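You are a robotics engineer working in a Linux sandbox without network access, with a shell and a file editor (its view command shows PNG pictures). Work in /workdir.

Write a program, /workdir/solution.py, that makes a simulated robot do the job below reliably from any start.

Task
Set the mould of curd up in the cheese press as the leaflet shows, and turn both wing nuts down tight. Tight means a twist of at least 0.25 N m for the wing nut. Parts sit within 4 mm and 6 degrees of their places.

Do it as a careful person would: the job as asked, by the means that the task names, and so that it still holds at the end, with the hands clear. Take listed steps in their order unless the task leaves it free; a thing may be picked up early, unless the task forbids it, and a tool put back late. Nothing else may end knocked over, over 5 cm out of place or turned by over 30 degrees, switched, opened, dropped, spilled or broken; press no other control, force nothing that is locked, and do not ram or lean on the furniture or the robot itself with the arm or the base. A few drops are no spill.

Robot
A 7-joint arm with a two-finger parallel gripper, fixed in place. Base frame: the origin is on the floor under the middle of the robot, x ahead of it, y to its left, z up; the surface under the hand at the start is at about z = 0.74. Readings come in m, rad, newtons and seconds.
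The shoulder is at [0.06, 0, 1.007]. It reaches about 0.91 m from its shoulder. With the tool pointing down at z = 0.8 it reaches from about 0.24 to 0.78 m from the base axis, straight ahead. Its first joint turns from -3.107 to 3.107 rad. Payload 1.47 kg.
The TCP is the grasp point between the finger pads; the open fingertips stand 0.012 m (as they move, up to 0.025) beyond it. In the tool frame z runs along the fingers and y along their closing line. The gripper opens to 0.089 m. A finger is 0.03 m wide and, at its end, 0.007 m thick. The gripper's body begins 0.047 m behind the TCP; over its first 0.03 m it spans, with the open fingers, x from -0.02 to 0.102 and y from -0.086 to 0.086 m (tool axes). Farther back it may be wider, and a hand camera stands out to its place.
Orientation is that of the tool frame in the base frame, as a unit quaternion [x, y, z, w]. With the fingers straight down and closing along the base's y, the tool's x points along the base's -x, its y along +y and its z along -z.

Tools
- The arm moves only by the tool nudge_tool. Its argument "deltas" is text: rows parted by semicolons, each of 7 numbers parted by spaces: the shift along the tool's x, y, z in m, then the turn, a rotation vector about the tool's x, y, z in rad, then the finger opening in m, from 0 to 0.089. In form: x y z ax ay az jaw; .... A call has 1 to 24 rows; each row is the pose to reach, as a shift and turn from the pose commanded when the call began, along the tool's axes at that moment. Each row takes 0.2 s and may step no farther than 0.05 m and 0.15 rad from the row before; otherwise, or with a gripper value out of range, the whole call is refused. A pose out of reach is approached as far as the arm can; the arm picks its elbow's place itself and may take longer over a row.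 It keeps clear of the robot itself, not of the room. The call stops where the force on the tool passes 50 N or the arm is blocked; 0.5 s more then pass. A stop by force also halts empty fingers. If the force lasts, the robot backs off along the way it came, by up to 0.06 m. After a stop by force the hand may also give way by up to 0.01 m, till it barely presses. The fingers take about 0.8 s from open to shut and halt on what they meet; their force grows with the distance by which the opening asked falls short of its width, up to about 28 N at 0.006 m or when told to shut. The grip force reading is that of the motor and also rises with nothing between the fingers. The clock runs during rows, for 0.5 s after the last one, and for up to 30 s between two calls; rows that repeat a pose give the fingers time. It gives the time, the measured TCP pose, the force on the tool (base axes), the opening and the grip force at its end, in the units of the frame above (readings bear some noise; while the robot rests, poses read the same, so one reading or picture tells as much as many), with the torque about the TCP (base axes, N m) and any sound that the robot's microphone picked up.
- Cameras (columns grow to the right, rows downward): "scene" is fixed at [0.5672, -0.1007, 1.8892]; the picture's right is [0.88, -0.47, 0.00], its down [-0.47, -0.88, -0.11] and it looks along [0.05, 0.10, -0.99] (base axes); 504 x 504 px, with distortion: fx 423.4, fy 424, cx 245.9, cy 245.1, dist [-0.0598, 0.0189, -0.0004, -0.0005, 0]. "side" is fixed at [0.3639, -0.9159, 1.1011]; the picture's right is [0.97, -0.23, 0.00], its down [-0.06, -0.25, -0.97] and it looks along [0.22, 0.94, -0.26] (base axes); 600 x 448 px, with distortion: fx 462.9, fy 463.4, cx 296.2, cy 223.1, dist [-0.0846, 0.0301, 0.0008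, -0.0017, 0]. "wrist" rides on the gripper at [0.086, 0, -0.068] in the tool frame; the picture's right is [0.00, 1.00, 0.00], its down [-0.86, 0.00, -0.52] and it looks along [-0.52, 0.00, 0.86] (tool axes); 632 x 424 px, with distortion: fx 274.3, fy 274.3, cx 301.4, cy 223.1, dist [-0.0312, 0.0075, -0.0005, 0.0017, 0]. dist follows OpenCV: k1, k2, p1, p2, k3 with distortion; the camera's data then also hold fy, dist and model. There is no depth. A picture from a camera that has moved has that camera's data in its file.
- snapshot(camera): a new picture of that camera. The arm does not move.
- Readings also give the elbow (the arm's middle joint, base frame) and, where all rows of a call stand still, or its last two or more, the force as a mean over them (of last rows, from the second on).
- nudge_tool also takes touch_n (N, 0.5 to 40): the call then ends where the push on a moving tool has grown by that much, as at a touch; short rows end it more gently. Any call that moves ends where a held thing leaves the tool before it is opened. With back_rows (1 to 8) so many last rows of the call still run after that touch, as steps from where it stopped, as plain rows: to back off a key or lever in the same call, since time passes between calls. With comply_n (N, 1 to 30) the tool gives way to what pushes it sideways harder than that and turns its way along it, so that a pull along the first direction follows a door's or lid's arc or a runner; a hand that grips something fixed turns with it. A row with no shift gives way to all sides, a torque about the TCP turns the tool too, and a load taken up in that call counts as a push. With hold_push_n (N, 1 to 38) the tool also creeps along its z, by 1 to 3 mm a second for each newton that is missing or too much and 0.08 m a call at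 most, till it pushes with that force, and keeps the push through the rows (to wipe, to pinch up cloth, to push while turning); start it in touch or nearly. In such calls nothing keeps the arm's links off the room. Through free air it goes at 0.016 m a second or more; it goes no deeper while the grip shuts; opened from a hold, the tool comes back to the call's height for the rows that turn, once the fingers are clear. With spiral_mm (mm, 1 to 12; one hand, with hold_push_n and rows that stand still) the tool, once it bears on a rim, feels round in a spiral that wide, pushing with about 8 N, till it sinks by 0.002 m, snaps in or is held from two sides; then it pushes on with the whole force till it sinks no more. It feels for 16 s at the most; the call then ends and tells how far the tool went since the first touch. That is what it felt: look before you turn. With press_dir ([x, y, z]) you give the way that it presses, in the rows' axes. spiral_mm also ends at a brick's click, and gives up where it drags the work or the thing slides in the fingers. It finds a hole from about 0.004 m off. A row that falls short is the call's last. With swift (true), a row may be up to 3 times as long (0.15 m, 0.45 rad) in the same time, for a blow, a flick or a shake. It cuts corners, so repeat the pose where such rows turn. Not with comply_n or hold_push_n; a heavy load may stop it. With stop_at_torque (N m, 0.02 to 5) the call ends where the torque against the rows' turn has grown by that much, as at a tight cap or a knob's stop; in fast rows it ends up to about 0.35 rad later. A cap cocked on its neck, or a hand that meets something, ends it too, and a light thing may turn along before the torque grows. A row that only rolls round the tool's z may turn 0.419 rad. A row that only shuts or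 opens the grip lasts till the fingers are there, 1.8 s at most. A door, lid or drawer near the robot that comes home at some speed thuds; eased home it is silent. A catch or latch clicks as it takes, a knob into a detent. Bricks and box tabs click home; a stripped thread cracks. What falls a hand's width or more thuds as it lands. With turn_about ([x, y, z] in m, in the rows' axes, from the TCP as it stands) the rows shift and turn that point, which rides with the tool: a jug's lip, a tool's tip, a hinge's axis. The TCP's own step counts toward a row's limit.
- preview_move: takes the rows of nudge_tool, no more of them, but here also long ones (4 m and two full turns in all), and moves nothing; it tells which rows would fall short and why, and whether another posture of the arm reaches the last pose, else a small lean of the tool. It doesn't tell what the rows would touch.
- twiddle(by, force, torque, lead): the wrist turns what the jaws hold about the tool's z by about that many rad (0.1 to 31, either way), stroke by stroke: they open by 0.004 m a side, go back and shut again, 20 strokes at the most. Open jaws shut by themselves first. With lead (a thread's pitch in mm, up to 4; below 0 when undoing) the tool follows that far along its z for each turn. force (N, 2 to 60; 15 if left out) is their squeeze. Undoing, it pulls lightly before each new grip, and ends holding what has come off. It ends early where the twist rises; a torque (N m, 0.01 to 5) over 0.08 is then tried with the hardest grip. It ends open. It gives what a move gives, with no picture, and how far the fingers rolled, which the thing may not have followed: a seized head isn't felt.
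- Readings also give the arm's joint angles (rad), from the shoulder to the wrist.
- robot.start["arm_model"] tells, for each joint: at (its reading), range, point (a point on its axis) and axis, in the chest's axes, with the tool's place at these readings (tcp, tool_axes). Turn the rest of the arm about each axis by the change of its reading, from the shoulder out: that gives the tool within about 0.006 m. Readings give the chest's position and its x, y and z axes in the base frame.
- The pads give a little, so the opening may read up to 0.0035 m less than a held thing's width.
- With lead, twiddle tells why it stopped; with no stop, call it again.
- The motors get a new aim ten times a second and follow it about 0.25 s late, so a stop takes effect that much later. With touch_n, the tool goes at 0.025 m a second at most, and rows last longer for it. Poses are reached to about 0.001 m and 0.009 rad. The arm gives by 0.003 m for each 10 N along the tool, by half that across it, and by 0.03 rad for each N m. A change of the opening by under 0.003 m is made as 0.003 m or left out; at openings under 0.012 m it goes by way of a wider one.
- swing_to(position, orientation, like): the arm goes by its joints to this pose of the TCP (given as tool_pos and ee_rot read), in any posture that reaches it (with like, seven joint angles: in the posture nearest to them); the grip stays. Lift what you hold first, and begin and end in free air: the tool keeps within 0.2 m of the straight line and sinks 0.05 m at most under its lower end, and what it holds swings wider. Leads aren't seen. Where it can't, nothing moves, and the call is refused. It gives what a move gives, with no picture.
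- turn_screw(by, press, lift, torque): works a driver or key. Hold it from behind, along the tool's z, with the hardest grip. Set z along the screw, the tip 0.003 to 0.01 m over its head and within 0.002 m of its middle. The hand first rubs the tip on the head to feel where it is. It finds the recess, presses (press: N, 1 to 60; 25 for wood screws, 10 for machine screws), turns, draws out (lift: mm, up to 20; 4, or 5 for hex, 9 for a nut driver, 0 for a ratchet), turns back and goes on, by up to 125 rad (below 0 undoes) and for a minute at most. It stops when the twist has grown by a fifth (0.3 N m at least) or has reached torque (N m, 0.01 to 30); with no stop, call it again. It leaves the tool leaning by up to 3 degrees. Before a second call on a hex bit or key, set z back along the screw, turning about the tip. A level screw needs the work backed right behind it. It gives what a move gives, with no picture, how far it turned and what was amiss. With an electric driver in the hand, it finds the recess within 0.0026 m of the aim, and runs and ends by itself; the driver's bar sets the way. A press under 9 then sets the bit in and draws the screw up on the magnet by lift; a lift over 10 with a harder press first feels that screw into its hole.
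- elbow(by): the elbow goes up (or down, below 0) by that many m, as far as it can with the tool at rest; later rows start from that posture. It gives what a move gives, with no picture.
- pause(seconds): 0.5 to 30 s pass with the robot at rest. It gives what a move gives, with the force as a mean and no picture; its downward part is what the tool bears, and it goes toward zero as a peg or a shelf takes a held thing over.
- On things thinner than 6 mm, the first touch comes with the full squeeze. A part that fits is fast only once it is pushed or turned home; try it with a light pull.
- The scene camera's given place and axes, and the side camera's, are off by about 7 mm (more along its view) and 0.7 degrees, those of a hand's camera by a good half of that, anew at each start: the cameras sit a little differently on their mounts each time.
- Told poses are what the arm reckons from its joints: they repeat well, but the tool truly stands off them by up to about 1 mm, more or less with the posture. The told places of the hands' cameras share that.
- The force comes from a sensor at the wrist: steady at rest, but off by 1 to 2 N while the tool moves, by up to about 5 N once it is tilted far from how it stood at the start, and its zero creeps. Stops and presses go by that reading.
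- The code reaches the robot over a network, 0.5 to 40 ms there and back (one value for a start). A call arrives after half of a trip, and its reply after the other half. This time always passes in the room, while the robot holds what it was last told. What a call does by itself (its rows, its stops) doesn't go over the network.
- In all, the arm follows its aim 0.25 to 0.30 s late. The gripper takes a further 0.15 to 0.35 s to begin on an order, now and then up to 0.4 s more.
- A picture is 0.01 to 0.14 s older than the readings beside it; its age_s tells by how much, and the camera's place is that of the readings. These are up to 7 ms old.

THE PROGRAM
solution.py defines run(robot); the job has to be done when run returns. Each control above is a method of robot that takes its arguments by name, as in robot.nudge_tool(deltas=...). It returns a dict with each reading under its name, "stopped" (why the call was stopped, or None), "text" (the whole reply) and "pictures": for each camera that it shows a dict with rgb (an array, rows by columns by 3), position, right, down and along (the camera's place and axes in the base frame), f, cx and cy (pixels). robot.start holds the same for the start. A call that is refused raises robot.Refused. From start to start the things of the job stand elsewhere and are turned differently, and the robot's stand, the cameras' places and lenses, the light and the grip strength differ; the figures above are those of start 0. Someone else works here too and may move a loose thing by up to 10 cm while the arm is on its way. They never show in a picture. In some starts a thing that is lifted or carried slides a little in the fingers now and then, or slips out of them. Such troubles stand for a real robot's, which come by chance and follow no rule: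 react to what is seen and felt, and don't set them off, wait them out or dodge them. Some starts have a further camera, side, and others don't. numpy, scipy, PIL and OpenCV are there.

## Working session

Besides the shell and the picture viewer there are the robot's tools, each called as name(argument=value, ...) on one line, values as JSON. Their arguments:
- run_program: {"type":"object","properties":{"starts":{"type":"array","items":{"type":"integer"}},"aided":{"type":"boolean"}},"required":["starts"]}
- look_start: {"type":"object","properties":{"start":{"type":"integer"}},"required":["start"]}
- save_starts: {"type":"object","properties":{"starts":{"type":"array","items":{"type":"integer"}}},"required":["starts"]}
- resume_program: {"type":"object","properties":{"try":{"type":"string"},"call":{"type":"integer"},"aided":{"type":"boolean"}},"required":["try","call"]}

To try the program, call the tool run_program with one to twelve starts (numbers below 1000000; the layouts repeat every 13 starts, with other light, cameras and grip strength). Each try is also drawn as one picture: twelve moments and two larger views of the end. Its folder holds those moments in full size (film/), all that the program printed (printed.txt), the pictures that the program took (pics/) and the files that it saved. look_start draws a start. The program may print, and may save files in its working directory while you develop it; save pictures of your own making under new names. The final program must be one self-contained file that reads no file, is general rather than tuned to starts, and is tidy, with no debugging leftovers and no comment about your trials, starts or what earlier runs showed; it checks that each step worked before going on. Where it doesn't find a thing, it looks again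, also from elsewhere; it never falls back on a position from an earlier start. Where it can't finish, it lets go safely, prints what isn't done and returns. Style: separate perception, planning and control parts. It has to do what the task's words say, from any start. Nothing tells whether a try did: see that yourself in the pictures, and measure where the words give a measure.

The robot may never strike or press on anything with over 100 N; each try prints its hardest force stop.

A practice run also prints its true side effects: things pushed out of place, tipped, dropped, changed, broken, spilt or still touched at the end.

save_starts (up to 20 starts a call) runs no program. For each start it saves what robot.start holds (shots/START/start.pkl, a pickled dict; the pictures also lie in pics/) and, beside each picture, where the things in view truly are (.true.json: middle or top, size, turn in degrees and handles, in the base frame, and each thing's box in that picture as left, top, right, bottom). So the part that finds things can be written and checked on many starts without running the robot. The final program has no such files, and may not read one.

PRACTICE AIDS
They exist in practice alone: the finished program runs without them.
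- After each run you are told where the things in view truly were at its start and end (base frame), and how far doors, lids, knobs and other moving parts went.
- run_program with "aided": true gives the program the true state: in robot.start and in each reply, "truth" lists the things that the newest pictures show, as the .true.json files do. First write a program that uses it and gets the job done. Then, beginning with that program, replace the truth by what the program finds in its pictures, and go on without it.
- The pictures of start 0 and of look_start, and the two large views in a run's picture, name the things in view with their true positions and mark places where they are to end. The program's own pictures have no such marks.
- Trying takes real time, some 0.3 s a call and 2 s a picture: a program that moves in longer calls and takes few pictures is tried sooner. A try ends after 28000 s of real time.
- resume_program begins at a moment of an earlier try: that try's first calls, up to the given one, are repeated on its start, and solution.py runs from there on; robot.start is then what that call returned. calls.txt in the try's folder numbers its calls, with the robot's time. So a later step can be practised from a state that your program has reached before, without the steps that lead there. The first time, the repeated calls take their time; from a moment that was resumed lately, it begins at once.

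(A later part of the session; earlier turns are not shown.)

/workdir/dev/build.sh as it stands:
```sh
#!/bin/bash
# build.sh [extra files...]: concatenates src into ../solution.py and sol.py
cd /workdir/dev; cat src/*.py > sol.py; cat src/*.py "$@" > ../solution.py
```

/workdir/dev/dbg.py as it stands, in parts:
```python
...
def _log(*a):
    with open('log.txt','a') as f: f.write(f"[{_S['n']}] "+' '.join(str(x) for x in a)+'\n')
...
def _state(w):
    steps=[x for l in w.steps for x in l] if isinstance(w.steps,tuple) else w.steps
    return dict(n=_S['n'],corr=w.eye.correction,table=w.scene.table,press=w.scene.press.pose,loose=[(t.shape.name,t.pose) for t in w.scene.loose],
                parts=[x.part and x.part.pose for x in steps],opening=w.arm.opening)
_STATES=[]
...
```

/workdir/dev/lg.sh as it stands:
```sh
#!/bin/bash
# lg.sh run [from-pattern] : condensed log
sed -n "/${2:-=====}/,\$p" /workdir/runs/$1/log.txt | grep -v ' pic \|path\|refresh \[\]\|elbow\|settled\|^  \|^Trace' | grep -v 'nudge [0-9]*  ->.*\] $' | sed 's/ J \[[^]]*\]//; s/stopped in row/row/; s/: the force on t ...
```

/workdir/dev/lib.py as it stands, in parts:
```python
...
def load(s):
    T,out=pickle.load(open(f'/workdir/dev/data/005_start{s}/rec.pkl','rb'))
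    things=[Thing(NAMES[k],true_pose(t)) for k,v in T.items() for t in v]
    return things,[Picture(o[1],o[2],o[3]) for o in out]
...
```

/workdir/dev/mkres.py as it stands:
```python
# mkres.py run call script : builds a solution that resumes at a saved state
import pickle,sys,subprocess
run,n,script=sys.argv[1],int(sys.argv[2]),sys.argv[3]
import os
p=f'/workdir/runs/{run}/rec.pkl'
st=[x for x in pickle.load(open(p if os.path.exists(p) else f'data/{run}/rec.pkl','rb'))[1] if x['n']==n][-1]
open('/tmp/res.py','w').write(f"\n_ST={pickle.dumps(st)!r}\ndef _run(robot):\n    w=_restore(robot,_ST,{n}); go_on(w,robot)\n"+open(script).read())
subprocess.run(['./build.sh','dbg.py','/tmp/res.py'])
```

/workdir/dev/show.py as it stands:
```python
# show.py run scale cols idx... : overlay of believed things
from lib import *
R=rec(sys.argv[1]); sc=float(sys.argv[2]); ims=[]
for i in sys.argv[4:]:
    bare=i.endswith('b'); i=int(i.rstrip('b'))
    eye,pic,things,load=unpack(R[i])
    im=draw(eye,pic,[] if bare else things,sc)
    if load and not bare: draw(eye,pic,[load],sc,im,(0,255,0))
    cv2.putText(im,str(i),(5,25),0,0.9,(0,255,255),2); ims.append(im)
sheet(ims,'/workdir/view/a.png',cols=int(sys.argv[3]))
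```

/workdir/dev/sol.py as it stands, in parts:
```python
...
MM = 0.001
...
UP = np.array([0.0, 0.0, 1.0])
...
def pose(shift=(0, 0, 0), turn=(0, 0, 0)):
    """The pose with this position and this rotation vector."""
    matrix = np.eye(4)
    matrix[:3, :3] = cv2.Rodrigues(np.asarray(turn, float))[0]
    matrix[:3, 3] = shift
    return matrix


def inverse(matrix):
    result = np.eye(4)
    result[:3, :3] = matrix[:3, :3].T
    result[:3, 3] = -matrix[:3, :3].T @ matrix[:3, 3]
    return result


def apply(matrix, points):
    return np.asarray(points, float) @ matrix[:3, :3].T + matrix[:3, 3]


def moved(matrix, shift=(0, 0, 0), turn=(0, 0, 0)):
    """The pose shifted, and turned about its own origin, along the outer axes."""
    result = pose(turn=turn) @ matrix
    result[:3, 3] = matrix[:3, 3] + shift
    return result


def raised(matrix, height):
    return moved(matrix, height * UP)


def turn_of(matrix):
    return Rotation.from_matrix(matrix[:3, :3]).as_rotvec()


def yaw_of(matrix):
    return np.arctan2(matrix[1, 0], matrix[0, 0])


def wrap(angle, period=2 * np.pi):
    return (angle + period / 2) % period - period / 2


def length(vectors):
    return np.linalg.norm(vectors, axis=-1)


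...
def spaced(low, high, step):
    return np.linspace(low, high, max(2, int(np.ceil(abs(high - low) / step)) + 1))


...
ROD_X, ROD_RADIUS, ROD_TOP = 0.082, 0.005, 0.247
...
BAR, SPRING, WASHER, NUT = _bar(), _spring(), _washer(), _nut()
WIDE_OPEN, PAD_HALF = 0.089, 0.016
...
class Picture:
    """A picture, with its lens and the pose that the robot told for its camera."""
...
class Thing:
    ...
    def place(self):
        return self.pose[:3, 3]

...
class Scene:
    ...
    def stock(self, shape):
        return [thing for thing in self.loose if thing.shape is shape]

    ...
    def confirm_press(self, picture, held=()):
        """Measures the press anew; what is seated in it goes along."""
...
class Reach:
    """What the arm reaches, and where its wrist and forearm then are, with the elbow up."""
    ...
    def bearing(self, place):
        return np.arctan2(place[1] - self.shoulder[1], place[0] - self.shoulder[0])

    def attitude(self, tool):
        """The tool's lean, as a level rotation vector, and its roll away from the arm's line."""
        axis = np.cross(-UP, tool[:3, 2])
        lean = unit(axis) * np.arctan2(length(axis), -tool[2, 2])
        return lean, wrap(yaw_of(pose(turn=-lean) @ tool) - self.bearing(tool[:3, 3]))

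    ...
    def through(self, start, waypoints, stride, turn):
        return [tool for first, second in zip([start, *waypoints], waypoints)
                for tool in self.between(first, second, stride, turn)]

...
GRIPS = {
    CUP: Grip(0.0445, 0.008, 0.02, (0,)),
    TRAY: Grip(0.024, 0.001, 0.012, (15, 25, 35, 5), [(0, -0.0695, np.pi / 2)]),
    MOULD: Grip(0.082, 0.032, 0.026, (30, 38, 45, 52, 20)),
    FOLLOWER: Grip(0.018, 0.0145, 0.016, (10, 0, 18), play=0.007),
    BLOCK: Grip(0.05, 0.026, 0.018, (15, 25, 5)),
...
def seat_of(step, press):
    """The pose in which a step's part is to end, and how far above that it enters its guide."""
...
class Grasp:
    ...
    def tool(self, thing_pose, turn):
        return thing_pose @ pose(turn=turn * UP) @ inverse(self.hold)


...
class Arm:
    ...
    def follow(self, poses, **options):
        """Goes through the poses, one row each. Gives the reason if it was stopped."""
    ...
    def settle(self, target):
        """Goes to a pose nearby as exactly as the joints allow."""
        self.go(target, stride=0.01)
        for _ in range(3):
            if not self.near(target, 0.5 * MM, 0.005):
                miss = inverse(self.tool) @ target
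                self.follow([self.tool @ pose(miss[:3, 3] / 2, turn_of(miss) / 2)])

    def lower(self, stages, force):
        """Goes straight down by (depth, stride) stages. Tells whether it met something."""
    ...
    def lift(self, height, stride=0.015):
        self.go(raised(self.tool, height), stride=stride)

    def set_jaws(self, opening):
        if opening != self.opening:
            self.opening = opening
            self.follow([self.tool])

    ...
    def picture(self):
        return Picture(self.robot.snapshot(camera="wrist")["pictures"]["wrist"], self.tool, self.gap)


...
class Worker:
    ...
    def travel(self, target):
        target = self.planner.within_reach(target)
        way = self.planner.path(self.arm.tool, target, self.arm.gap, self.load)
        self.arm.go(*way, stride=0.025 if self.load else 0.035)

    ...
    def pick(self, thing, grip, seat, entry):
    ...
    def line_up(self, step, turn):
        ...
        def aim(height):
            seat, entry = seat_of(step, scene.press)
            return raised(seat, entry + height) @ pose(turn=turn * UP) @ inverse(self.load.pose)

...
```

View /workdir/view/a.png

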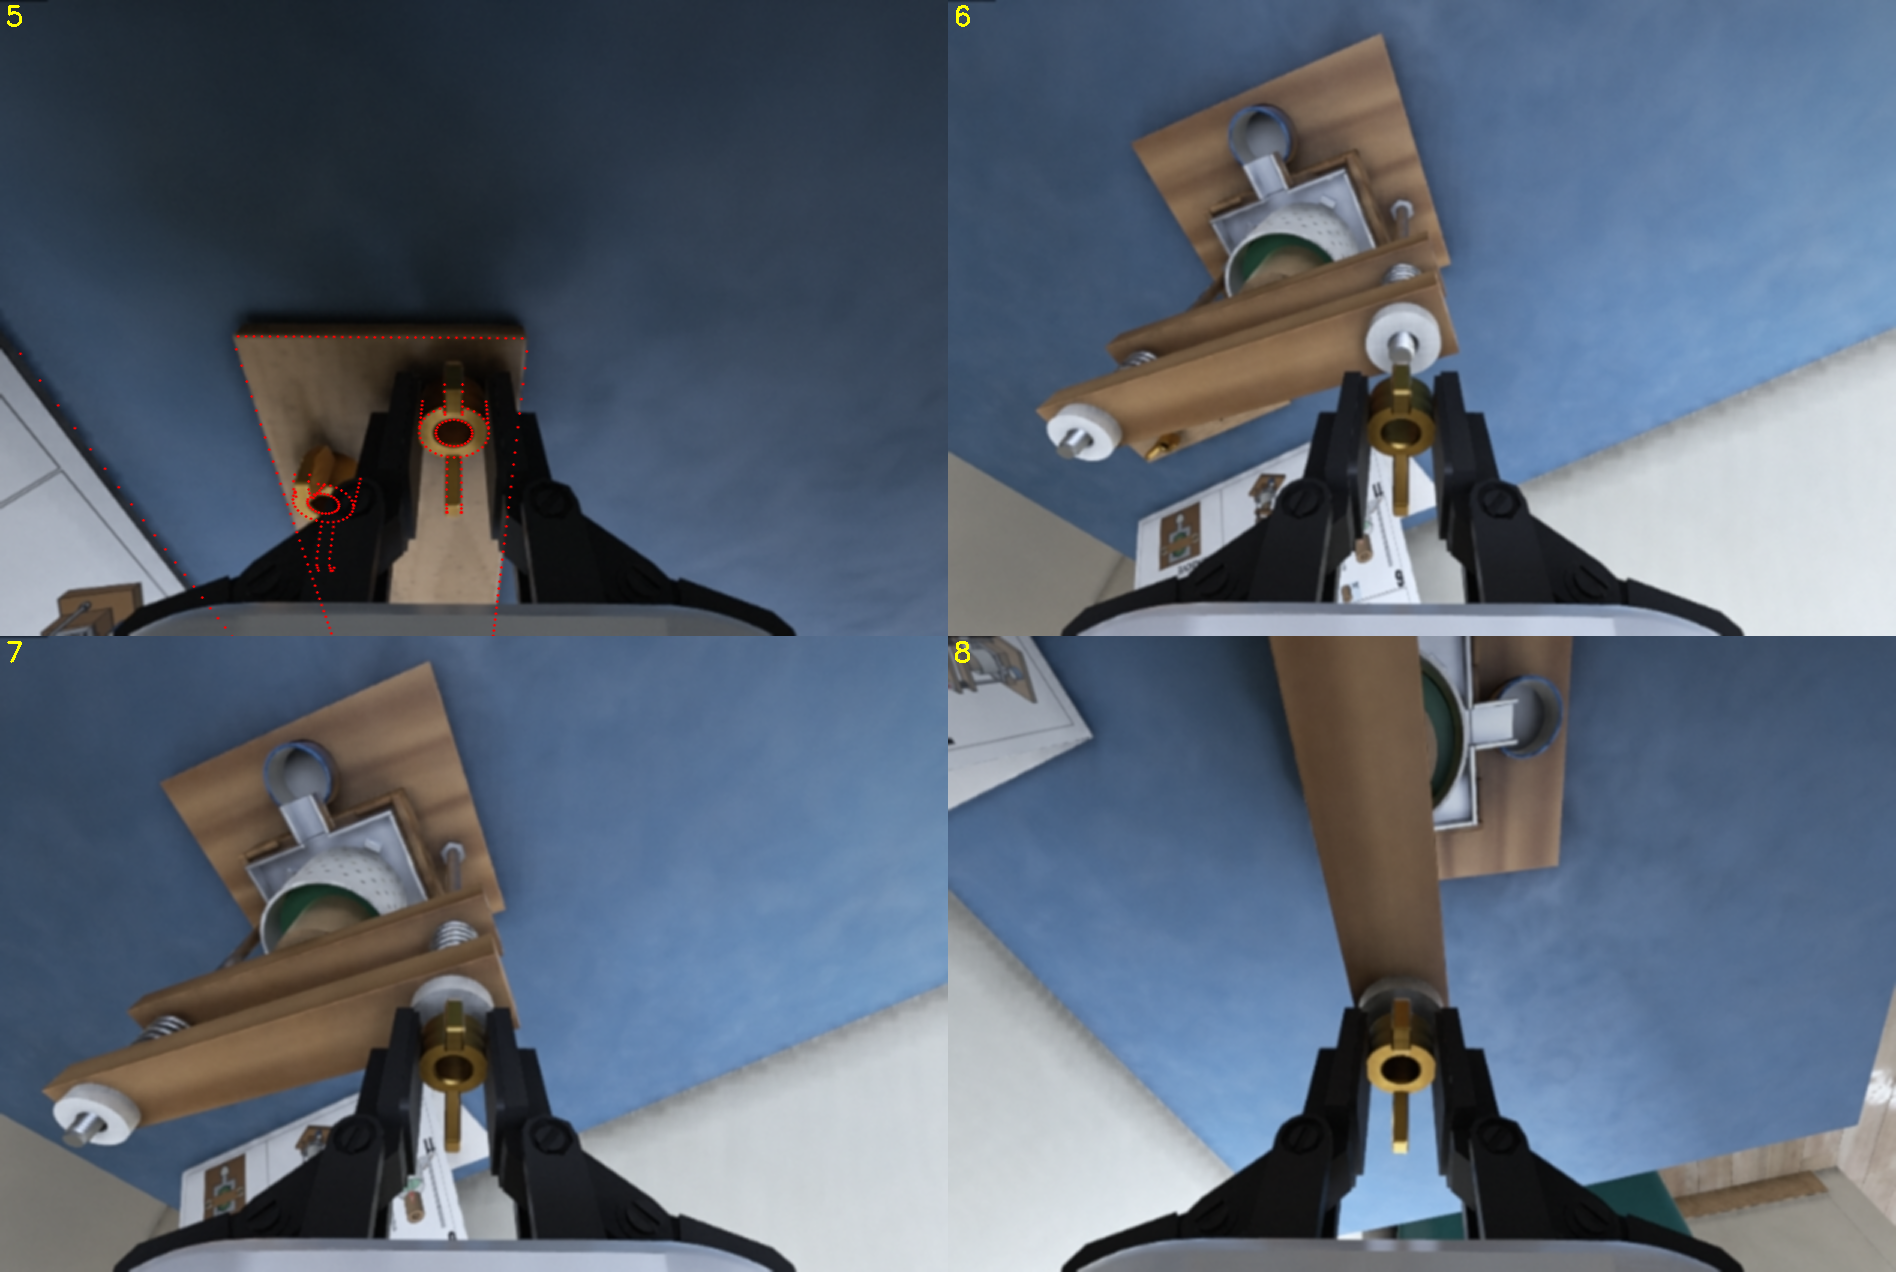

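```bash
cd /workdir/dev; cat > x1.py <<'E'
def go_on(w,robot):
    parts,nuts=w.steps; _S['v']=0
    w.seat(parts[-1])
    arm=w.arm; g=GRIPS[NUT]; top=w.scene.press.place[2]+ROD_TOP
    def tr():
        arm.picture(); _log('TRUTH',[(t['name'][-6:],t['centre'][2],t['tilt']) for t in _S['truth'] if t['name'] in('wing nut','press bar','thrust washer','mould follower','press spring')])
    H={}
    def strokes(st,n):
        hold=H[st][0]
        for k in range(n):
            arm.set_jaws(0.013); t0=arm.tool; m0=arm.moment[2]
            s=arm.follow([t0@pose(turn=(0,0,np.pi/22*i)) for i in range(1,23)],hold_push_n=2,stop_at_torque=0.4)
            done=wrap(yaw_of(t0)-yaw_of(arm.tool)-2)+2
            _log('STROKE',st.at,'foot-top',round(((arm.tool@hold)[2,3]-top)*1e3,1),'turned',round(done,2),'M',m0,arm.moment[2],'F',arm.force,s)
            arm.set_jaws(0.064)
            b=arm.tool.copy(); b[:2,3]=t0[:2,3]
            if done>1.5: arm.follow([b@pose(turn=(0,0,-np.pi/22*i)) for i in range(1,23)])
            if s: break
        H[st]=(hold,arm.tool); tr(); arm.lift(0.03); return s
    for st in nuts:
        seat,entry=seat_of(st,w.scene.press)
        th=min(w.scene.stock(NUT),key=lambda t:length(t.place[:2]))
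        gr=w.pick(th,g,seat,entry)
        w.line_up(st,arm.reach.bearing(seat[:3,3])+1.57-yaw_of(seat))
        arm.lower([(0.01,0.0005)],4)
        arm.follow([arm.tool]*3,hold_push_n=4,spiral_mm=1.5)
        H[st]=(w.load.pose,None); w.scene.seated.append(Thing(NUT,arm.tool@w.load.pose)); w.load=None
        strokes(st,8)
    todo=list(nuts)
    for r in range(8):
        for st in list(todo):
            w.travel(raised(H[st][1],0.03)); arm.settle(H[st][1])
            if strokes(st,3): todo.remove(st)
E
python mkres.py 008_start5 254 x1.py
```

```text
(no output)
```

resume_program(try="008_start5", call=254, aided=true)

```text
start 5: the program ran to its end; ended at 983 s after 255 calls; force stops 0; side effects: none; picture: runs/010_start5/film.png
truly, at the start (base frame, m): cheese press base middle [0.554, 0.201, 0.864], turned -91.0 degrees; whey cup middle [0.488, 0.393, 0.757], turned -73.0 degrees; whey tray middle [0.601, 0.446, 0.749], turned -77.0 degrees; cheese mould middle [0.617, 0.576, 0.776], turned -71.0 degrees; mould follower middle [0.387, 0.365, 0.758], turned -52.0 degrees; pusher block middle [0.46, 0.563, 0.764], turned -77.0 degrees; press bar middle [0.533, -0.098, 0.748], turned -46.0 degrees; press spring middle [0.732, 0.05, 0.768], turned -83.0 degrees; thrust washer middle [0.693, 0.02, 0.752], turned -83.0 degrees; press bar middle [0.63, -0.054, 0.748], turned -74.0 degrees; press spring middle [0.739, -0.005, 0.768], turned -83.0 degrees; thrust washer middle [0.701, -0.039, 0.752], turned -83.0 degrees; wing nut middle [0.753, -0.088, 0.761], turned -83.0 degrees; wing nut middle [0.713, -0.129, 0.761], turned -83.0 degrees
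truly, at the end (base frame, m): cheese press base middle [0.516, 0.291, 0.864], turned -104.0 degrees; whey cup middle [0.459, 0.307, 0.772], turned -136.0 degrees; whey tray middle [0.532, 0.288, 0.801], turned -104.0 degrees; cheese mould middle [0.545, 0.286, 0.832], turned -131.0 degrees; mould follower middle [0.544, 0.287, 0.856], turned -96.0 degrees; pusher block middle [0.545, 0.288, 0.874], turned -88.0 degrees; press bar middle [0.545, 0.285, 0.906], turned 76.0 degrees; press spring middle [0.565, 0.365, 0.934], turned -80.0 degrees; thrust washer middle [0.566, 0.362, 0.974], turned -150.0 degrees; press bar middle [0.545, 0.284, 0.962], turned 76.0 degrees; press spring middle [0.525, 0.205, 0.934], turned -72.0 degrees; thrust washer middle [0.488, 0.159, 0.754], turned 6.0 degrees; wing nut middle [0.734, 0.109, 0.751], turned 72.0 degrees; wing nut middle [0.566, 0.363, 0.997], turned 38.0 degrees
```

```bash
cd /workdir/dev; grep 'STROKE\|TRUTH\|MISHAP\|cpu\|REFU\|ound' ../runs/010_start5/log.txt | cut -c1-220
```

```text
[300] STROKE (-0.082, 0) foot-top -3.3 turned 3.12 M 0.04 0.03 F [3.2 1.6 2.1] None
[304] STROKE (-0.082, 0) foot-top -5.8 turned 3.14 M 0.01 0.04 F [ 3.4 -1.   2. ] None
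[308] STROKE (-0.082, 0) foot-top -7.9 turned 3.15 M 0.01 0.02 F [ 2.4 -3.7  2.6] None
[312] STROKE (-0.082, 0) foot-top -11.2 turned 3.15 M -0.01 0.05 F [-0.2 -9.6  2.2] None
[316] STROKE (-0.082, 0) foot-top -12.8 turned 3.14 M -0.1 0.14 F [-7.  -3.4  1.8] None
[320] STROKE (-0.082, 0) foot-top -11.3 turned 1.91 M 0.05 0.02 F [-0.5  2.1  1.1] stopped in row 15: the held thing left the tool; the commanded pose is now the measured one
[323] TRUTH [('llower', 0.856, 0), ('ss bar', 0.906, 0), ('spring', 0.934, 0), ('washer', 0.974, 0), ('ss bar', 0.962, 0), ('spring', 0.934, 0), ('washer', 0.974, 0), ('ng nut', 0.761, 0), ('ng nut', 0.996, 0)]
[349] STROKE (0.082, 0) foot-top -90.0 turned 0.57 M 0.0 -0.02 F [-0.2 -0.6  0. ] stopped in row 6: the torque grew by the amount asked; the commanded pose is now the measured one
[351] TRUTH [('llower', 0.856, 0), ('ss bar', 0.906, 0), ('spring', 0.934, 0), ('washer', 0.974, 1), ('ss bar', 0.963, 1), ('spring', 0.934, 0), ('washer', 0.976, 1), ('ng nut', 0.751, 90), ('ng nut', 0.996, 0)]
[359] STROKE (-0.082, 0) foot-top -12.5 turned 3.15 M 0.07 -0.01 F [ 0.  -0.8  0.9] None
[363] STROKE (-0.082, 0) foot-top -15.8 turned 3.15 M 0.05 -0.01 F [-2.1 -2.5  1.3] None
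[367] STROKE (-0.082, 0) foot-top -20.1 turned 3.14 M 0.01 0.0 F [ 0.4 -1.   2.9] None
[370] TRUTH [('llower', 0.856, 0), ('ss bar', 0.906, 0), ('spring', 0.934, 0), ('washer', 0.974, 0), ('ss bar', 0.962, 0), ('spring', 0.934, 0), ('washer', 0.754, 127), ('ng nut', 0.751, 90), ('ng nut', 0.997, 0)]
[378] STROKE (0.082, 0) foot-top -102.4 turned 3.14 M -0.01 -0.01 F [-0.2 -0.1  0.3] out of reach
[381] TRUTH [('ss bar', 0.906, 0), ('spring', 0.934, 0), ('washer', 0.974, 0), ('ss bar', 0.962, 0), ('spring', 0.934, 0), ('washer', 0.754, 127), ('ng nut', 0.751, 90), ('ng nut', 0.997, 0)]
[389] STROKE (-0.082, 0) foot-top -19.8 turned 3.15 M -0.01 0.01 F [ 0.5 -1.1  2.8] None
[393] STROKE (-0.082, 0) foot-top -20.2 turned 3.14 M 0.0 0.01 F [-0.1 -0.7  1.2] None
[397] STROKE (-0.082, 0) foot-top -20.0 turned 3.15 M -0.01 -0.01 F [ 0.4 -0.5  2.6] None
[400] TRUTH [('llower', 0.856, 0), ('ss bar', 0.906, 0), ('spring', 0.934, 0), ('washer', 0.974, 0), ('ss bar', 0.962, 0), ('spring', 0.934, 0), ('washer', 0.754, 127), ('ng nut', 0.751, 90), ('ng nut', 0.997, 0)]
[406] STROKE (-0.082, 0) foot-top -19.8 turned 3.14 M -0.02 -0.01 F [-0.5 -0.3  1. ] None
[410] STROKE (-0.082, 0) foot-top -19.9 turned 3.14 M -0.01 0.0 F [-0.6 -0.3  1. ] None
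[414] STROKE (-0.082, 0) foot-top -19.9 turned 3.14 M -0.02 0.0 F [-0.6 -0.3  1.2] None
[417] TRUTH [('llower', 0.856, 0), ('ss bar', 0.906, 0), ('spring', 0.934, 0), ('washer', 0.974, 0), ('ss bar', 0.962, 0), ('spring', 0.934, 0), ('washer', 0.754, 127), ('ng nut', 0.751, 90), ('ng nut', 0.997, 0)]
[425] STROKE (-0.082, 0) foot-top -19.8 turned 3.15 M 0.0 0.01 F [ 0.2 -0.8  2.8] None
[429] STROKE (-0.082, 0) foot-top -20.0 turned 3.15 M 0.01 -0.01 F [ 0.2 -1.   2.5] None
[433] STROKE (-0.082, 0) foot-top -20.0 turned 3.14 M -0.01 -0.01 F [-0.5 -0.6  1.6] None
[436] TRUTH [('llower', 0.856, 0), ('ss bar', 0.906, 0), ('spring', 0.934, 0), ('washer', 0.974, 0), ('ss bar', 0.962, 0), ('spring', 0.934, 0), ('washer', 0.754, 127), ('ng nut', 0.751, 90), ('ng nut', 0.997, 0)]
[444] STROKE (-0.082, 0) foot-top -20.0 turned 3.15 M -0.01 -0.03 F [ 0.1 -0.6  2.3] None
[448] STROKE (-0.082, 0) foot-top -20.0 turned 3.14 M -0.01 -0.01 F [-0.5 -0.4  1. ] None
[452] STROKE (-0.082, 0) foot-top -20.1 turned 3.14 M -0.01 -0.01 F [-1.4 -0.8  2.6] None
[455] TRUTH [('llower', 0.856, 0), ('ss bar', 0.906, 0), ('spring', 0.934, 0), ('washer', 0.974, 0), ('ss bar', 0.962, 0), ('spring', 0.934, 0), ('washer', 0.754, 127), ('ng nut', 0.751, 90), ('ng nut', 0.997, 0)]
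[462] STROKE (-0.082, 0) foot-top -19.8 turned 3.14 M -0.01 0.0 F [-0.4 -0.6  1.3] None
[466] STROKE (-0.082, 0) foot-top -19.8 turned 3.14 M 0.01 0.0 F [ 0.4 -0.7  2.3] None
[470] STROKE (-0.082, 0) foot-top -20.2 turned 3.14 M -0.01 0.0 F [-0.7 -0.2  1.3] None
[473] TRUTH [('llower', 0.856, 0), ('ss bar', 0.906, 0), ('spring', 0.934, 0), ('washer', 0.974, 0), ('ss bar', 0.962, 0), ('spring', 0.934, 0), ('washer', 0.754, 127), ('ng nut', 0.751, 90), ('ng nut', 0.997, 0)]
[481] STROKE (-0.082, 0) foot-top -20.0 turned 3.15 M 0.0 -0.01 F [-0.7 -0.6  1. ] None
[485] STROKE (-0.082, 0) foot-top -19.8 turned 3.15 M 0.0 -0.02 F [-0.7 -0.5  0.8] None
[489] STROKE (-0.082, 0) foot-top -19.8 turned 3.14 M 0.01 0.01 F [-0.2 -0.6  1.1] None
[492] TRUTH [('llower', 0.856, 0), ('ss bar', 0.906, 0), ('spring', 0.934, 0), ('washer', 0.974, 0), ('ss bar', 0.962, 0), ('spring', 0.934, 0), ('washer', 0.754, 127), ('ng nut', 0.751, 90), ('ng nut', 0.997, 0)]
[497] STROKE (-0.082, 0) foot-top -20.1 turned 3.15 M 0.0 0.01 F [-0.1 -1.6  2.6] None
[501] STROKE (-0.082, 0) foot-top -20.0 turned 3.14 M 0.0 0.01 F [-0.7 -1.3  2.8] None
[505] STROKE (-0.082, 0) foot-top -19.8 turned 3.14 M 0.0 -0.01 F [-0.4 -0.6  1.4] None
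[508] TRUTH [('llower', 0.856, 0), ('ss bar', 0.906, 0), ('spring', 0.934, 0), ('washer', 0.974, 0), ('ss bar', 0.962, 0), ('spring', 0.934, 0), ('washer', 0.754, 127), ('ng nut', 0.751, 90), ('ng nut', 0.997, 0)]
[509] cpu 7 real 2153
```

```bash
cd /workdir/dev; sed -n '/^\[294\]/,/^\[324\]/p' ../runs/010_start5/log.txt | grep nudge | sed 's/ J \[[^]]*\]//; s/.hold_push_n.: 2, .stop_at_torque.: 0.4/S/' | cut -c1-130; sed -n '/^\[338\]/,/^\[349\]/p' ../runs/010_start5/log.txt | sed 's/ J \[[^]]*\]//' | cut -c1-200
```

```text
[294]     nudge 1  -> [ 585.5  283.1 1018.6] F [-0.2 -0.2  0. ] M [ 2. -3.  0.] gap 20.7 t 443 
[295]     nudge 1  -> [ 585.8  282.7 1018.3] F [-0.1 -0.1 -0.2] M [ 0. -3.  1.] gap 20.7 t 444 
[296]     nudge 1  -> [ 585.6  282.9 1018.3] F [ 0.  -0.2 -0.2] M [ 1. -1.  1.] gap 20.7 t 444 
[297]     nudge 20 {'touch_n': 4} -> [ 585.3  283.1 1013.4] F [-1.2 -0.7 -1.1] M [0. 1. 0.] gap 20.7 t 447 STOP stopped in row 10:
[298]     nudge 3 {'hold_push_n': 4, 'spiral_mm': 1.5} -> [ 584.   283.6 1012.6] F [ 3.1  3.3 -1.2] M [ 2. -4.  4.] gap 20.7 t 464
[299]     nudge 1  -> [ 584.   283.6 1012.6] F [ 3.1  3.4 -1.5] M [ 1. -4.  4.] gap 20.7 t 465 
[300]     nudge 22 {S} -> [ 584.5  282.8 1011.8] F [3.2 1.6 2.1] M [1. 1. 3.] gap 20.7 t 470 
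[301]     nudge 1  -> [ 584.4  282.7 1011.7] F [ 0.  -0.1  0.2] M [ 2. -1. -1.] gap 63.6 t 472 
[302]     nudge 22  -> [ 583.2  283.8 1010.2] F [-0.1  0.1  0.4] M [-2. -1.  0.] gap 63.6 t 477 
[303]     nudge 1  -> [ 583.7  284.1 1010.2] F [2.8 1.8 0.2] M [ 5. -3.  1.] gap 20.7 t 478 
[304]     nudge 22 {S} -> [ 585.2  282.2 1009.3] F [ 3.4 -1.   2. ] M [  1. -15.   4.] gap 20.7 t 483 
[305]     nudge 1  -> [ 585.1  282.3 1009.3] F [-0.1  0.   0.4] M [-1. -2.  1.] gap 64.4 t 485 
[306]     nudge 22  -> [ 581.6  285.2 1007.5] F [-0.3  0.   0.1] M [-2. -4.  0.] gap 64.4 t 490 
[307]     nudge 1  -> [ 582.4  285.9 1007.8] F [2.6 1.1 0.2] M [ 6. -2.  1.] gap 20.7 t 492 
[308]     nudge 22 {S} -> [ 583.7  281.8 1007.2] F [ 2.4 -3.7  2.6] M [-17.  -1.   2.] gap 20.7 t 497 
[309]     nudge 1  -> [ 583.7  281.8 1007.2] F [-0.2 -0.1  0.4] M [-1. -3. -2.] gap 63.6 t 499 
[310]     nudge 22  -> [ 579.9  289.3 1005.6] F [0.1 0.  0.4] M [-1.  2.  1.] gap 63.6 t 504 
[311]     nudge 1  -> [ 579.9  288.9 1005.1] F [-2.8 -1.3  0.7] M [-3.  2. -1.] gap 20.7 t 507 
[312]     nudge 22 {S} -> [ 582.6  282.2 1003.9] F [-0.2 -9.6  2.2] M [-22.  -2.   5.] gap 20.7 t 512 
[313]     nudge 1  -> [ 582.4  282.3 1003.6] F [-0.1 -0.2  0.1] M [ 1. -2.  0.] gap 63.3 t 514 
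[314]     nudge 22  -> [ 577.9  296.1 1003.1] F [-0.1  0.   0.2] M [-2. -2.  1.] gap 63.3 t 518 
[315]     nudge 1  -> [ 574.6  297.5 1003.4] F [-6.3 -0.5  1.6] M [ -5.  16. -10.] gap 20.4 t 520 
[316]     nudge 22 {S} -> [ 575.2  294.8 1002.3] F [-7.  -3.4  1.8] M [-4.  7. 14.] gap 20.4 t 526 
[317]     nudge 1  -> [ 574.9  294.8 1001.9] F [ 0.1 -0.1  0.3] M [0. 1. 0.] gap 63.6 t 528 
[318]     nudge 22  -> [ 577.8  299.  1003. ] F [-0.2 -0.3  0.4] M [ 2. -3.  0.] gap 63.6 t 533 
[319]     nudge 1  -> [ 575.3  298.2 1004.1] F [-6.9 -3.4  2.7] M [ 8. -8.  5.] gap 51.5 t 535 
[320]     nudge 22 {S} -> [ 574.7  304.9 1003.8] F [-0.5  2.1  1.1] M [15.  6.  2.] gap 36.4 t 538 STOP stopped in row 15: the hel
[321]     nudge 1  -> [ 574.7  304.2 1004. ] F [-0.2  0.1  0.4] M [-4. -3.  0.] gap 63.6 t 540 
[322]     nudge 22  -> [ 575.2  297.9 1004.6] F [ 0.  -0.2  0.7] M [ 1. -1.  0.] gap 63.6 t 545 
[324]     nudge 3  -> [ 575.2  298.5 1033.9] F [-0.4 -0.4  0.3] M [ 4. -7.  0.] gap 63.6 t 546 
[338]     nudge 5  -> [753.4 -89.3 838.5] F [-0.1 -0.3 -0.2] M [ 1. -2.  0.] gap 20.7 t 569 
[338] path [array([751., -89., 930.]), array([ 583.,  118., 1040.]), array([ 583.,  118., 1040.])] room 1.00 0.3s
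[339]     nudge 24  -> [ 630.5   59.2 1008.2] F [-0.3 -0.7 -0.5] M [ 6. -5.  0.] gap 20.7 t 575 
[340]     nudge 9  -> [ 583.5  119.3 1039.7] F [-0.1 -0.5  0.2] M [ 7. -3. -1.] gap 20.7 t 577 
[341] pic 10
[341] in_hand wing nut d [-0.1  0.  -0.5] [ 0.  -2.3 -0.1] 0.81  err[ 171.  -210.8 -264.9] yaw -4.6
[341] in_hand wing nut d [-0.9  0.1  0. ] [ 0.  -1.7  0.3] 0.81  err[ 0.6 -0.7 -1.4] yaw 0.5
[341] press False 0.07 d [0. 0. 0.] 0.00  err[ 22.4 -45.6  -0.9] yaw 25.1
[342]     nudge 3  -> [ 582.9  117.5 1018. ] F [-0.1 -0.1  0.3] M [ 0. -4. -1.] gap 20.7 t 578 
[343]     nudge 1  -> [ 582.8  117.9 1017.7] F [-0.2 -0.2  0.1] M [ 1. -4. -1.] gap 20.7 t 579 
[344]     nudge 1  -> [ 582.9  119.3 1017.3] F [-0.2 -0.4  0.1] M [ 3. -4. -1.] gap 20.7 t 580 
[345]     nudge 1  -> [ 583.2  118.  1017.4] F [-0.3 -0.5  0.1] M [ 3. -5. -2.] gap 20.7 t 581 
[345] settled [ 0.5 -0.1 -0.3] r[-0.2 -0.  -0.1]
[346]     nudge 20 {'touch_n': 4} -> [ 583.2  118.1 1007.6] F [-0.2 -0.4  0.1] M [ 4. -3.  0.] gap 20.7 t 585 
[347]     nudge 3 {'hold_push_n': 4, 'spiral_mm': 1.5} -> [583.5 117.8 927.4] F [-0.1 -0.5  0. ] M [ 6. -2.  0.] gap 20.7 t 598 
[347]       TEXT 
[348]     nudge 1  -> [583.5 117.8 927.4] F [-0.1 -0.5 -0.1] M [ 7. -3.  0.] gap 20.7 t 598 
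[349]     nudge 22 {'hold_push_n': 2, 'stop_at_torque': 0.4} -> [582.  111.4 924.7] F [-0.2 -0.6  0. ] M [ 6. -5. -2.] gap 20.7 t 600 STOP stopped in row 6: the torque grew by the amount asked; the c
```

```bash
cd /workdir/dev
cat > src/50_arm.py <<'E'
# ======================================================================================
# Control: moves
# ======================================================================================

class Mishap(Exception):
    """A step has gone wrong and may be tried again."""


class Arm:
    """Moves the tool to poses in the base frame and keeps the newest readings."""
    MOST_ROWS = 24

    def __init__(self, robot):
        self.robot, self.reach = robot, Reach(robot.start)
        self.opening = WIDE_OPEN
        self._note(robot.start)

    def _note(self, reply, aim=None):
        """Takes a call's readings. The aim is the commanded pose, from which rows count."""
        self.tool = pose(reply["tool_pos"], Rotation.from_quat(reply["ee_rot"]).as_rotvec())
        self.force, self.moment = np.array(reply["force"]), np.array(reply["moment"])
        self.gap, self.joints = reply["finger_gap"], np.array(reply["joint angles"])
        stopped = reply["stopped"]
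        if aim is not None and not stopped and not self.near(aim, 0.006, 0.03):
            stopped = "it fell short"
        self.aim = self.tool if aim is None or stopped else aim
        return stopped

    def near(self, target, shift, turn):
        miss = inverse(self.tool) @ target
        return length(miss[:3, 3]) < shift and length(turn_of(miss)) < turn

    def follow(self, poses, **options):
        """Goes through the poses, one row each. Gives the reason if it was stopped."""
        for first in range(0, len(poses), self.MOST_ROWS):
            targets = poses[first:first + self.MOST_ROWS]
            steps = [inverse(self.aim) @ target for target in targets]
            rows = [[*step[:3, 3], *turn_of(step), self.opening] for step in steps]
            text = "; ".join(" ".join(f"{value:.5f}" for value in row) for row in rows)
            if stopped := self._note(self.robot.nudge_tool(deltas=text, **options), targets[-1]):
                return stopped
        return None

    def go(self, *waypoints, stride=0.035, turn=0.12):
        if stopped := self.follow(self.reach.through(self.aim, waypoints, stride, turn)):
            raise Mishap(f"the arm was stopped on its way ({stopped})")

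    def settle(self, target):
        """Goes to a pose nearby as exactly as the joints allow."""
        self.go(target, stride=0.01)
        for _ in range(3):
            if not self.near(target, 0.5 * MM, 0.005):
                miss = inverse(target) @ self.tool
                self.aim = target @ pose(miss[:3, 3] / 2, turn_of(miss) / 2)
                self.follow([target])

    def lower(self, stages, force):
        """Goes straight down by (depth, stride) stages. Tells whether it met something."""
        poses, depth = [], 0.0
        for end, stride in stages:
            if end > depth:
                poses += [raised(self.aim, -way) for way in spaced(depth, end, stride)[1:]]
                depth = end
        return self.follow(poses, touch_n=force) is not None

    def bear_down(self, poses, force, **options):
        """Goes through the poses while it pushes down with the force."""
        stopped = self.follow(poses, hold_push_n=force, press_dir=(-self.aim[2, :3]).tolist(), **options)
        self.aim = raised(self.aim, self.tool[2, 3] - self.aim[2, 3])
        return stopped

    def lift(self, height, stride=0.015):
        return self.follow([raised(self.aim, way) for way in spaced(0, height, stride)[1:]])

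    def set_jaws(self, opening):
        if opening != self.opening:
            self.opening = opening
            self.follow([self.aim])

    def swing(self, target):
        """Goes to a pose in free air by the joints, and ends with the elbow up."""
        like = [self.reach.bearing(target[:3, 3]), 0.3, 0, 1.6, 0, 1.2, -self.reach.attitude(target)[1]]
        self._note(self.robot.swing_to(position=target[:3, 3].tolist(), like=[float(angle) for angle in like],
                                       orientation=Rotation.from_matrix(target[:3, :3]).as_quat().tolist()))

    def picture(self):
        return Picture(self.robot.snapshot(camera="wrist")["pictures"]["wrist"], self.tool, self.gap)


E
cat > x1.py <<'E'
def go_on(w,robot):
    parts,nuts=w.steps; _S['v']=0
    w.seat(parts[-1])
    arm=w.arm; g=GRIPS[NUT]; sc=w.scene; top=sc.press.place[2]+ROD_TOP; PITCH=0.0015
    def tr():
        p=arm.picture(); _log('TRUTH',[(t['name'][-4:],t['centre'][2],t['tilt']) for t in _S['truth'] if t['name'] in('wing nut','press bar','thrust washer','mould follower','press spring')]); return p
    hold=g.hold(0,0,0,0)
    def at(st,roll,dz=0):
        p=apply(sc.press.pose,(*st.at,0)); p[2]=st.part.place[2]+dz
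        return pose(p,(arm.reach.bearing(p)+roll)*UP)@inverse(hold)
    def roll_of(st): return wrap(yaw_of(st.part.pose)-arm.reach.bearing(st.part.place)-0.83,np.pi)+0.83
    def strokes(st,n,step):
        for k in range(n):
            r0=roll_of(st); r=arm.reach.attitude(arm.aim)[1]
            arm.follow([at(st,x) for x in spaced(r,r0,0.14)[1:]]); f0=arm.force; m0=arm.moment[2]; e=(arm.tool-arm.aim)[:3,3]*1e3
            arm.set_jaws(0.013); f1=arm.force-f0
            if abs(arm.gap-0.021)>0.004: raise Mishap('gap')
            s=arm.follow([at(st,x,(x-r0)/2/np.pi*PITCH) for x in spaced(r0,-np.pi/2,step)[1:]],stop_at_torque=0.35)
            done=r0-arm.reach.attitude(arm.tool)[1]; f2=arm.force-f0
            st.part.pose=moved(st.part.pose,-done/2/np.pi*PITCH*UP,-done*UP)
            _log('STROKE',st.at,'z',round((st.part.place[2]+0.0135)*1e3,1),'turned',round(done,2),'e',e,'M',round(arm.moment[2]-m0,2),'F',f1,f2,s and s[:50])
            arm.set_jaws(0.064)
            if length(f2[:2])>6: raise Mishap('side')
            if s: break
        arm.lift(0.03); sc.confirm_press(tr()); return s
    for st in nuts:
        seat,entry=seat_of(st,sc.press)
        th=min(sc.stock(NUT),key=lambda t:length(t.place[:2]))
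        gr=w.pick(th,g,seat,entry)
        w.line_up(st,arm.reach.bearing(seat[:3,3])+1.57-yaw_of(seat))
        if not arm.lower([(0.01,0.0005)],4): raise Mishap('no rod')
        _log('STROKE touch',((arm.tool@w.load.pose)[2,3]-top)*1e3,arm.force)
        arm.bear_down([arm.aim@pose(turn=(0,0,x)) for x in spaced(0,np.pi,0.14)[1:]],3)
        _log('STROKE first',((arm.tool@w.load.pose)[2,3]-top)*1e3,arm.force)
        if not arm.follow([raised(arm.aim,0.0005*i) for i in range(1,12)],touch_n=6): raise Mishap('loose')
        st.part=Thing(NUT,arm.tool@w.load.pose); sc.seated.append(st.part); w.load=None
        arm.set_jaws(0.064)
        strokes(st,7,0.14)
        _STATES.append(_state(w))
    todo=list(nuts)
    for r in range(5):
        for st in list(todo):
            w.travel(at(st,roll_of(st),0.03)); arm.settle(at(st,roll_of(st)))
            if strokes(st,2,0.14): todo.remove(st)
E
python mkres.py 008_start5 254 x1.py
```

```text
(no output)
```

resume_program(try="008_start5", call=254, aided=true)

```text
start 5: the program ran to its end; ended at 815 s after 182 calls; force stops 0; side effects: none; picture: runs/011_start5/film.png
truly, at the start (base frame, m): cheese press base middle [0.554, 0.201, 0.864], turned -91.0 degrees; whey cup middle [0.488, 0.393, 0.757], turned -73.0 degrees; whey tray middle [0.601, 0.446, 0.749], turned -77.0 degrees; cheese mould middle [0.617, 0.576, 0.776], turned -71.0 degrees; mould follower middle [0.387, 0.365, 0.758], turned -52.0 degrees; pusher block middle [0.46, 0.563, 0.764], turned -77.0 degrees; press bar middle [0.533, -0.098, 0.748], turned -46.0 degrees; press spring middle [0.732, 0.05, 0.768], turned -83.0 degrees; thrust washer middle [0.693, 0.02, 0.752], turned -83.0 degrees; press bar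 middle [0.63, -0.054, 0.748], turned -74.0 degrees; press spring middle [0.739, -0.005, 0.768], turned -83.0 degrees; thrust washer middle [0.701, -0.039, 0.752], turned -83.0 degrees; wing nut middle [0.753, -0.088, 0.761], turned -83.0 degrees; wing nut middle [0.713, -0.129, 0.761], turned -83.0 degrees
truly, at the end (base frame, m): cheese press base middle [0.553, 0.2, 0.864], turned -91.0 degrees; whey cup middle [0.496, 0.202, 0.772], turned -119.0 degrees; whey tray middle [0.571, 0.201, 0.801], turned -91.0 degrees; cheese mould middle [0.584, 0.201, 0.831], turned -117.0 degrees; mould follower middle [0.584, 0.202, 0.855], turned -82.0 degrees; pusher block middle [0.584, 0.203, 0.873], turned -77.0 degrees; press bar middle [0.583, 0.2, 0.905], turned 89.0 degrees; press spring middle [0.584, 0.283, 0.933], turned -69.0 degrees; thrust washer middle [0.584, 0.282, 0.973], turned -53.0 degrees; press bar middle [0.582, 0.2, 0.961], turned 89.0 degrees; press spring middle [0.582, 0.119, 0.933], turned -67.0 degrees; thrust washer middle [0.581, 0.118, 0.973], turned -70.0 degrees; wing nut middle [0.582, 0.118, 0.991], turned 33.0 degrees; wing nut middle [0.585, 0.282, 0.99], turned -25.0 degrees; peg board middle [0.725, -0.037, 0.752], turned -83.0 degrees; leaflet middle [0.939, -0.021, 0.873], turned -79.0 degrees
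```

```bash
cd /workdir/dev; grep 'STROKE\|TRUTH\|MISHAP\|cpu\|REFU\|ound\|\] press' ../runs/011_start5/log.txt | cut -c1-220 | sed "s/[(')]//g"
```

```text
[270] press True 0.61 d [ 0.2 -0.4  0. ] 0.06  err[ 0.8 -0.2 -0.9] yaw 0.4
[279] press True 0.53 d [-0.7 -0.5  0. ] -0.71  err[ 0.2  0.7 -0.9] yaw -0.3
[294] press True 0.64 d [-0.2  0.2  0. ] 0.20  err[-0.   0.8 -0.9] yaw -0.1
[296] STROKE touch -1.7999999999999128 [-0.2 -0.3  0.2]
[297] STROKE first -2.6003848335959256 [0.1 0.2 3. ]
[302] STROKE -0.082, 0 z 996.8 turned 3.15 e [ 0.6 -0.1  0.1] M -0.01 F [-0.4 -0.4  0. ] [-0.1 -2.7 -0.2] None
[306] STROKE -0.082, 0 z 996.0 turned 3.14 e [-0.2 -0.3 -0.2] M 0.03 F [-0.2 -0.2  0.2] [-0.4 -3.   0.1] None
[310] STROKE -0.082, 0 z 995.3 turned 3.14 e [ 0.4  0.5 -0.2] M 0.02 F [-3.1 -1.5  0.6] [-0.1 -2.9  0.1] None
[314] STROKE -0.082, 0 z 994.5 turned 3.14 e [-0.  -0.2 -0.1] M 0.03 F [-3.9 -1.6  0.5] [-1.1 -3.   0.1] None
[318] STROKE -0.082, 0 z 993.8 turned 3.14 e [ 0.5  0.4 -0.4] M 0.04 F [-0.1 -0.2  0.5] [ 0.2 -2.8  0.7] None
[322] STROKE -0.082, 0 z 993.0 turned 3.14 e [ 0.4  0.1 -0.5] M 0.04 F [-0.6 -0.6 -0.2] [ 0.3 -3.3  1.9] None
[326] STROKE -0.082, 0 z 992.3 turned 3.14 e [ 0.3  0.7 -0. ] M 0.05 F [-3.3 -1.1  0.6] [ 0.1 -2.3  0.2] None
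[329] TRUTH [ower, 0.856, 0,  bar, 0.906, 0, ring, 0.934, 0, sher, 0.974, 0,  bar, 0.962, 0, ring, 0.934, 0, sher, 0.974, 0,  nut, 0.761, 0,  nut, 0.992, 0]
[329] press True 0.86 d [ 0.3 -0.1  0. ] 0.25  err[ 0.3  0.6 -0.9] yaw 0.2
[344] press True 0.76 d [-0.3  0.2  0. ] -0.28  err[-0.1  0.9 -0.9] yaw -0.1
[349] STROKE touch -1.6959705617336507 [-1.2 -0.9 -0.2]
[350] STROKE first -2.9022540491366877 [-1.1  1.5  2.8]
[355] STROKE 0.082, 0 z 996.5 turned 3.14 e [ 0.4 -0.2  0.4] M 0.03 F [-0.3 -0.1  0. ] [-0.1 -0.1  0. ] None
[359] STROKE 0.082, 0 z 995.7 turned 3.14 e [ 0.5 -0.9  0.1] M 0.03 F [-0.2 -0.2  0.1] [-0.7  2.  -0.1] None
[363] STROKE 0.082, 0 z 995.0 turned 3.14 e [ 0.2 -0.6  0.2] M -0.01 F [ 0.  -0.1 -0.2] [-0.1  0.3 -0.1] None
[367] STROKE 0.082, 0 z 994.2 turned 3.14 e [ 0.  -0.7  0.2] M -0.01 F [ 0.   0.  -0.1] [ 0.1  2.4 -0.1] None
[371] STROKE 0.082, 0 z 993.5 turned 3.14 e [ 0.5 -0.4  0.5] M -0.02 F [-0.3 -0.2  0.2] [-0.3 -0.1  0.2] None
[375] STROKE 0.082, 0 z 992.7 turned 3.14 e [ 0.5 -0.2  0. ] M -0.01 F [ 0.  -0.2  0. ] [-0.9 -0.3  0.1] None
[379] STROKE 0.082, 0 z 992.0 turned 3.15 e [ 0.5 -0.5  0.1] M 0.0 F [ 0.  -0.1 -0.1] [-0.3 -0.2 -0.1] None
[382] TRUTH [ower, 0.856, 0,  bar, 0.906, 0, ring, 0.934, 0, sher, 0.974, 0,  bar, 0.962, 0, ring, 0.934, 0, sher, 0.974, 0,  nut, 0.992, 0,  nut, 0.992, 0]
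[382] press True 0.79 d [-0.2 -0.6  0. ] 0.10  err[-0.3  0.2 -0.9] yaw 0.0
[391] STROKE -0.082, 0 z 991.5 turned 3.14 e [-0.3 -0.2  0.3] M -0.01 F [ 0.3  0.3 -0.1] [ 0.2  0.4 -0.2] None
[395] STROKE -0.082, 0 z 990.8 turned 3.14 e [ 0.1 -0.5 -0.1] M 0.06 F [0.2 0.1 0. ] [1.  2.7 0. ] None
[398] TRUTH [ower, 0.856, 0,  bar, 0.906, 1, ring, 0.933, 1, sher, 0.973, 0,  bar, 0.962, 1, ring, 0.935, 1, sher, 0.975, 1,  nut, 0.992, 0,  nut, 0.991, 0]
[398] press True 0.85 d [0.3 0.1 0. ] 0.23  err[ 1.   0.2 -0.9] yaw 0.2
[407] STROKE 0.082, 0 z 991.2 turned 3.15 e [ 0.4  0.  -0.2] M 0.05 F [-0.2  0.1 -0.1] [-0.8  2.7  0. ] None
[411] STROKE 0.082, 0 z 990.5 turned 3.13 e [-0.4 -0.4  0.2] M 0.08 F [-0.1  0.   0. ] [-0.8  0.2  0.2] None
[414] TRUTH [ower, 0.856, 0,  bar, 0.906, 0, ring, 0.934, 0, sher, 0.973, 0,  bar, 0.962, 0, ring, 0.934, 0, sher, 0.973, 0,  nut, 0.991, 0,  nut, 0.991, 0]
[414] press True 0.75 d [-0.   0.1  0. ] -0.19  err[ 0.9  0.4 -0.9] yaw 0.0
[421] STROKE -0.082, 0 z 990.1 turned 2.98 e [ 0.  -0.2 -0.1] M 0.2 F [0.1 0.  0. ] [-0.1 -0.1 -0.4] stopped in row 23: the torque grew by the amount a
[424] TRUTH [ower, 0.855, 0,  bar, 0.905, 0, ring, 0.933, 0, sher, 0.973, 0,  bar, 0.961, 0, ring, 0.934, 0, sher, 0.973, 0,  nut, 0.991, 0,  nut, 0.99, 0]
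[424] press True 0.63 d [-1.   0.3  0. ] -0.37  err[-0.2  1.  -0.9] yaw -0.3
[433] STROKE 0.082, 0 z 990.1 turned 1.68 e [-0.3 -0.6 -0.1] M 0.05 F [ 3.  -0.5 -0.1] [1.7 0.2 0.2] stopped in row 13: the torque grew by the amount a
[436] TRUTH [ower, 0.855, 0,  bar, 0.905, 0, ring, 0.933, 0, sher, 0.973, 0,  bar, 0.961, 0, ring, 0.933, 0, sher, 0.973, 0,  nut, 0.991, 0,  nut, 0.99, 0]
[436] press True 0.53 d [0.4 0.  0. ] 0.36  err[-0.3  0.8 -0.9] yaw 0.0
[436] cpu 4 real 806
```

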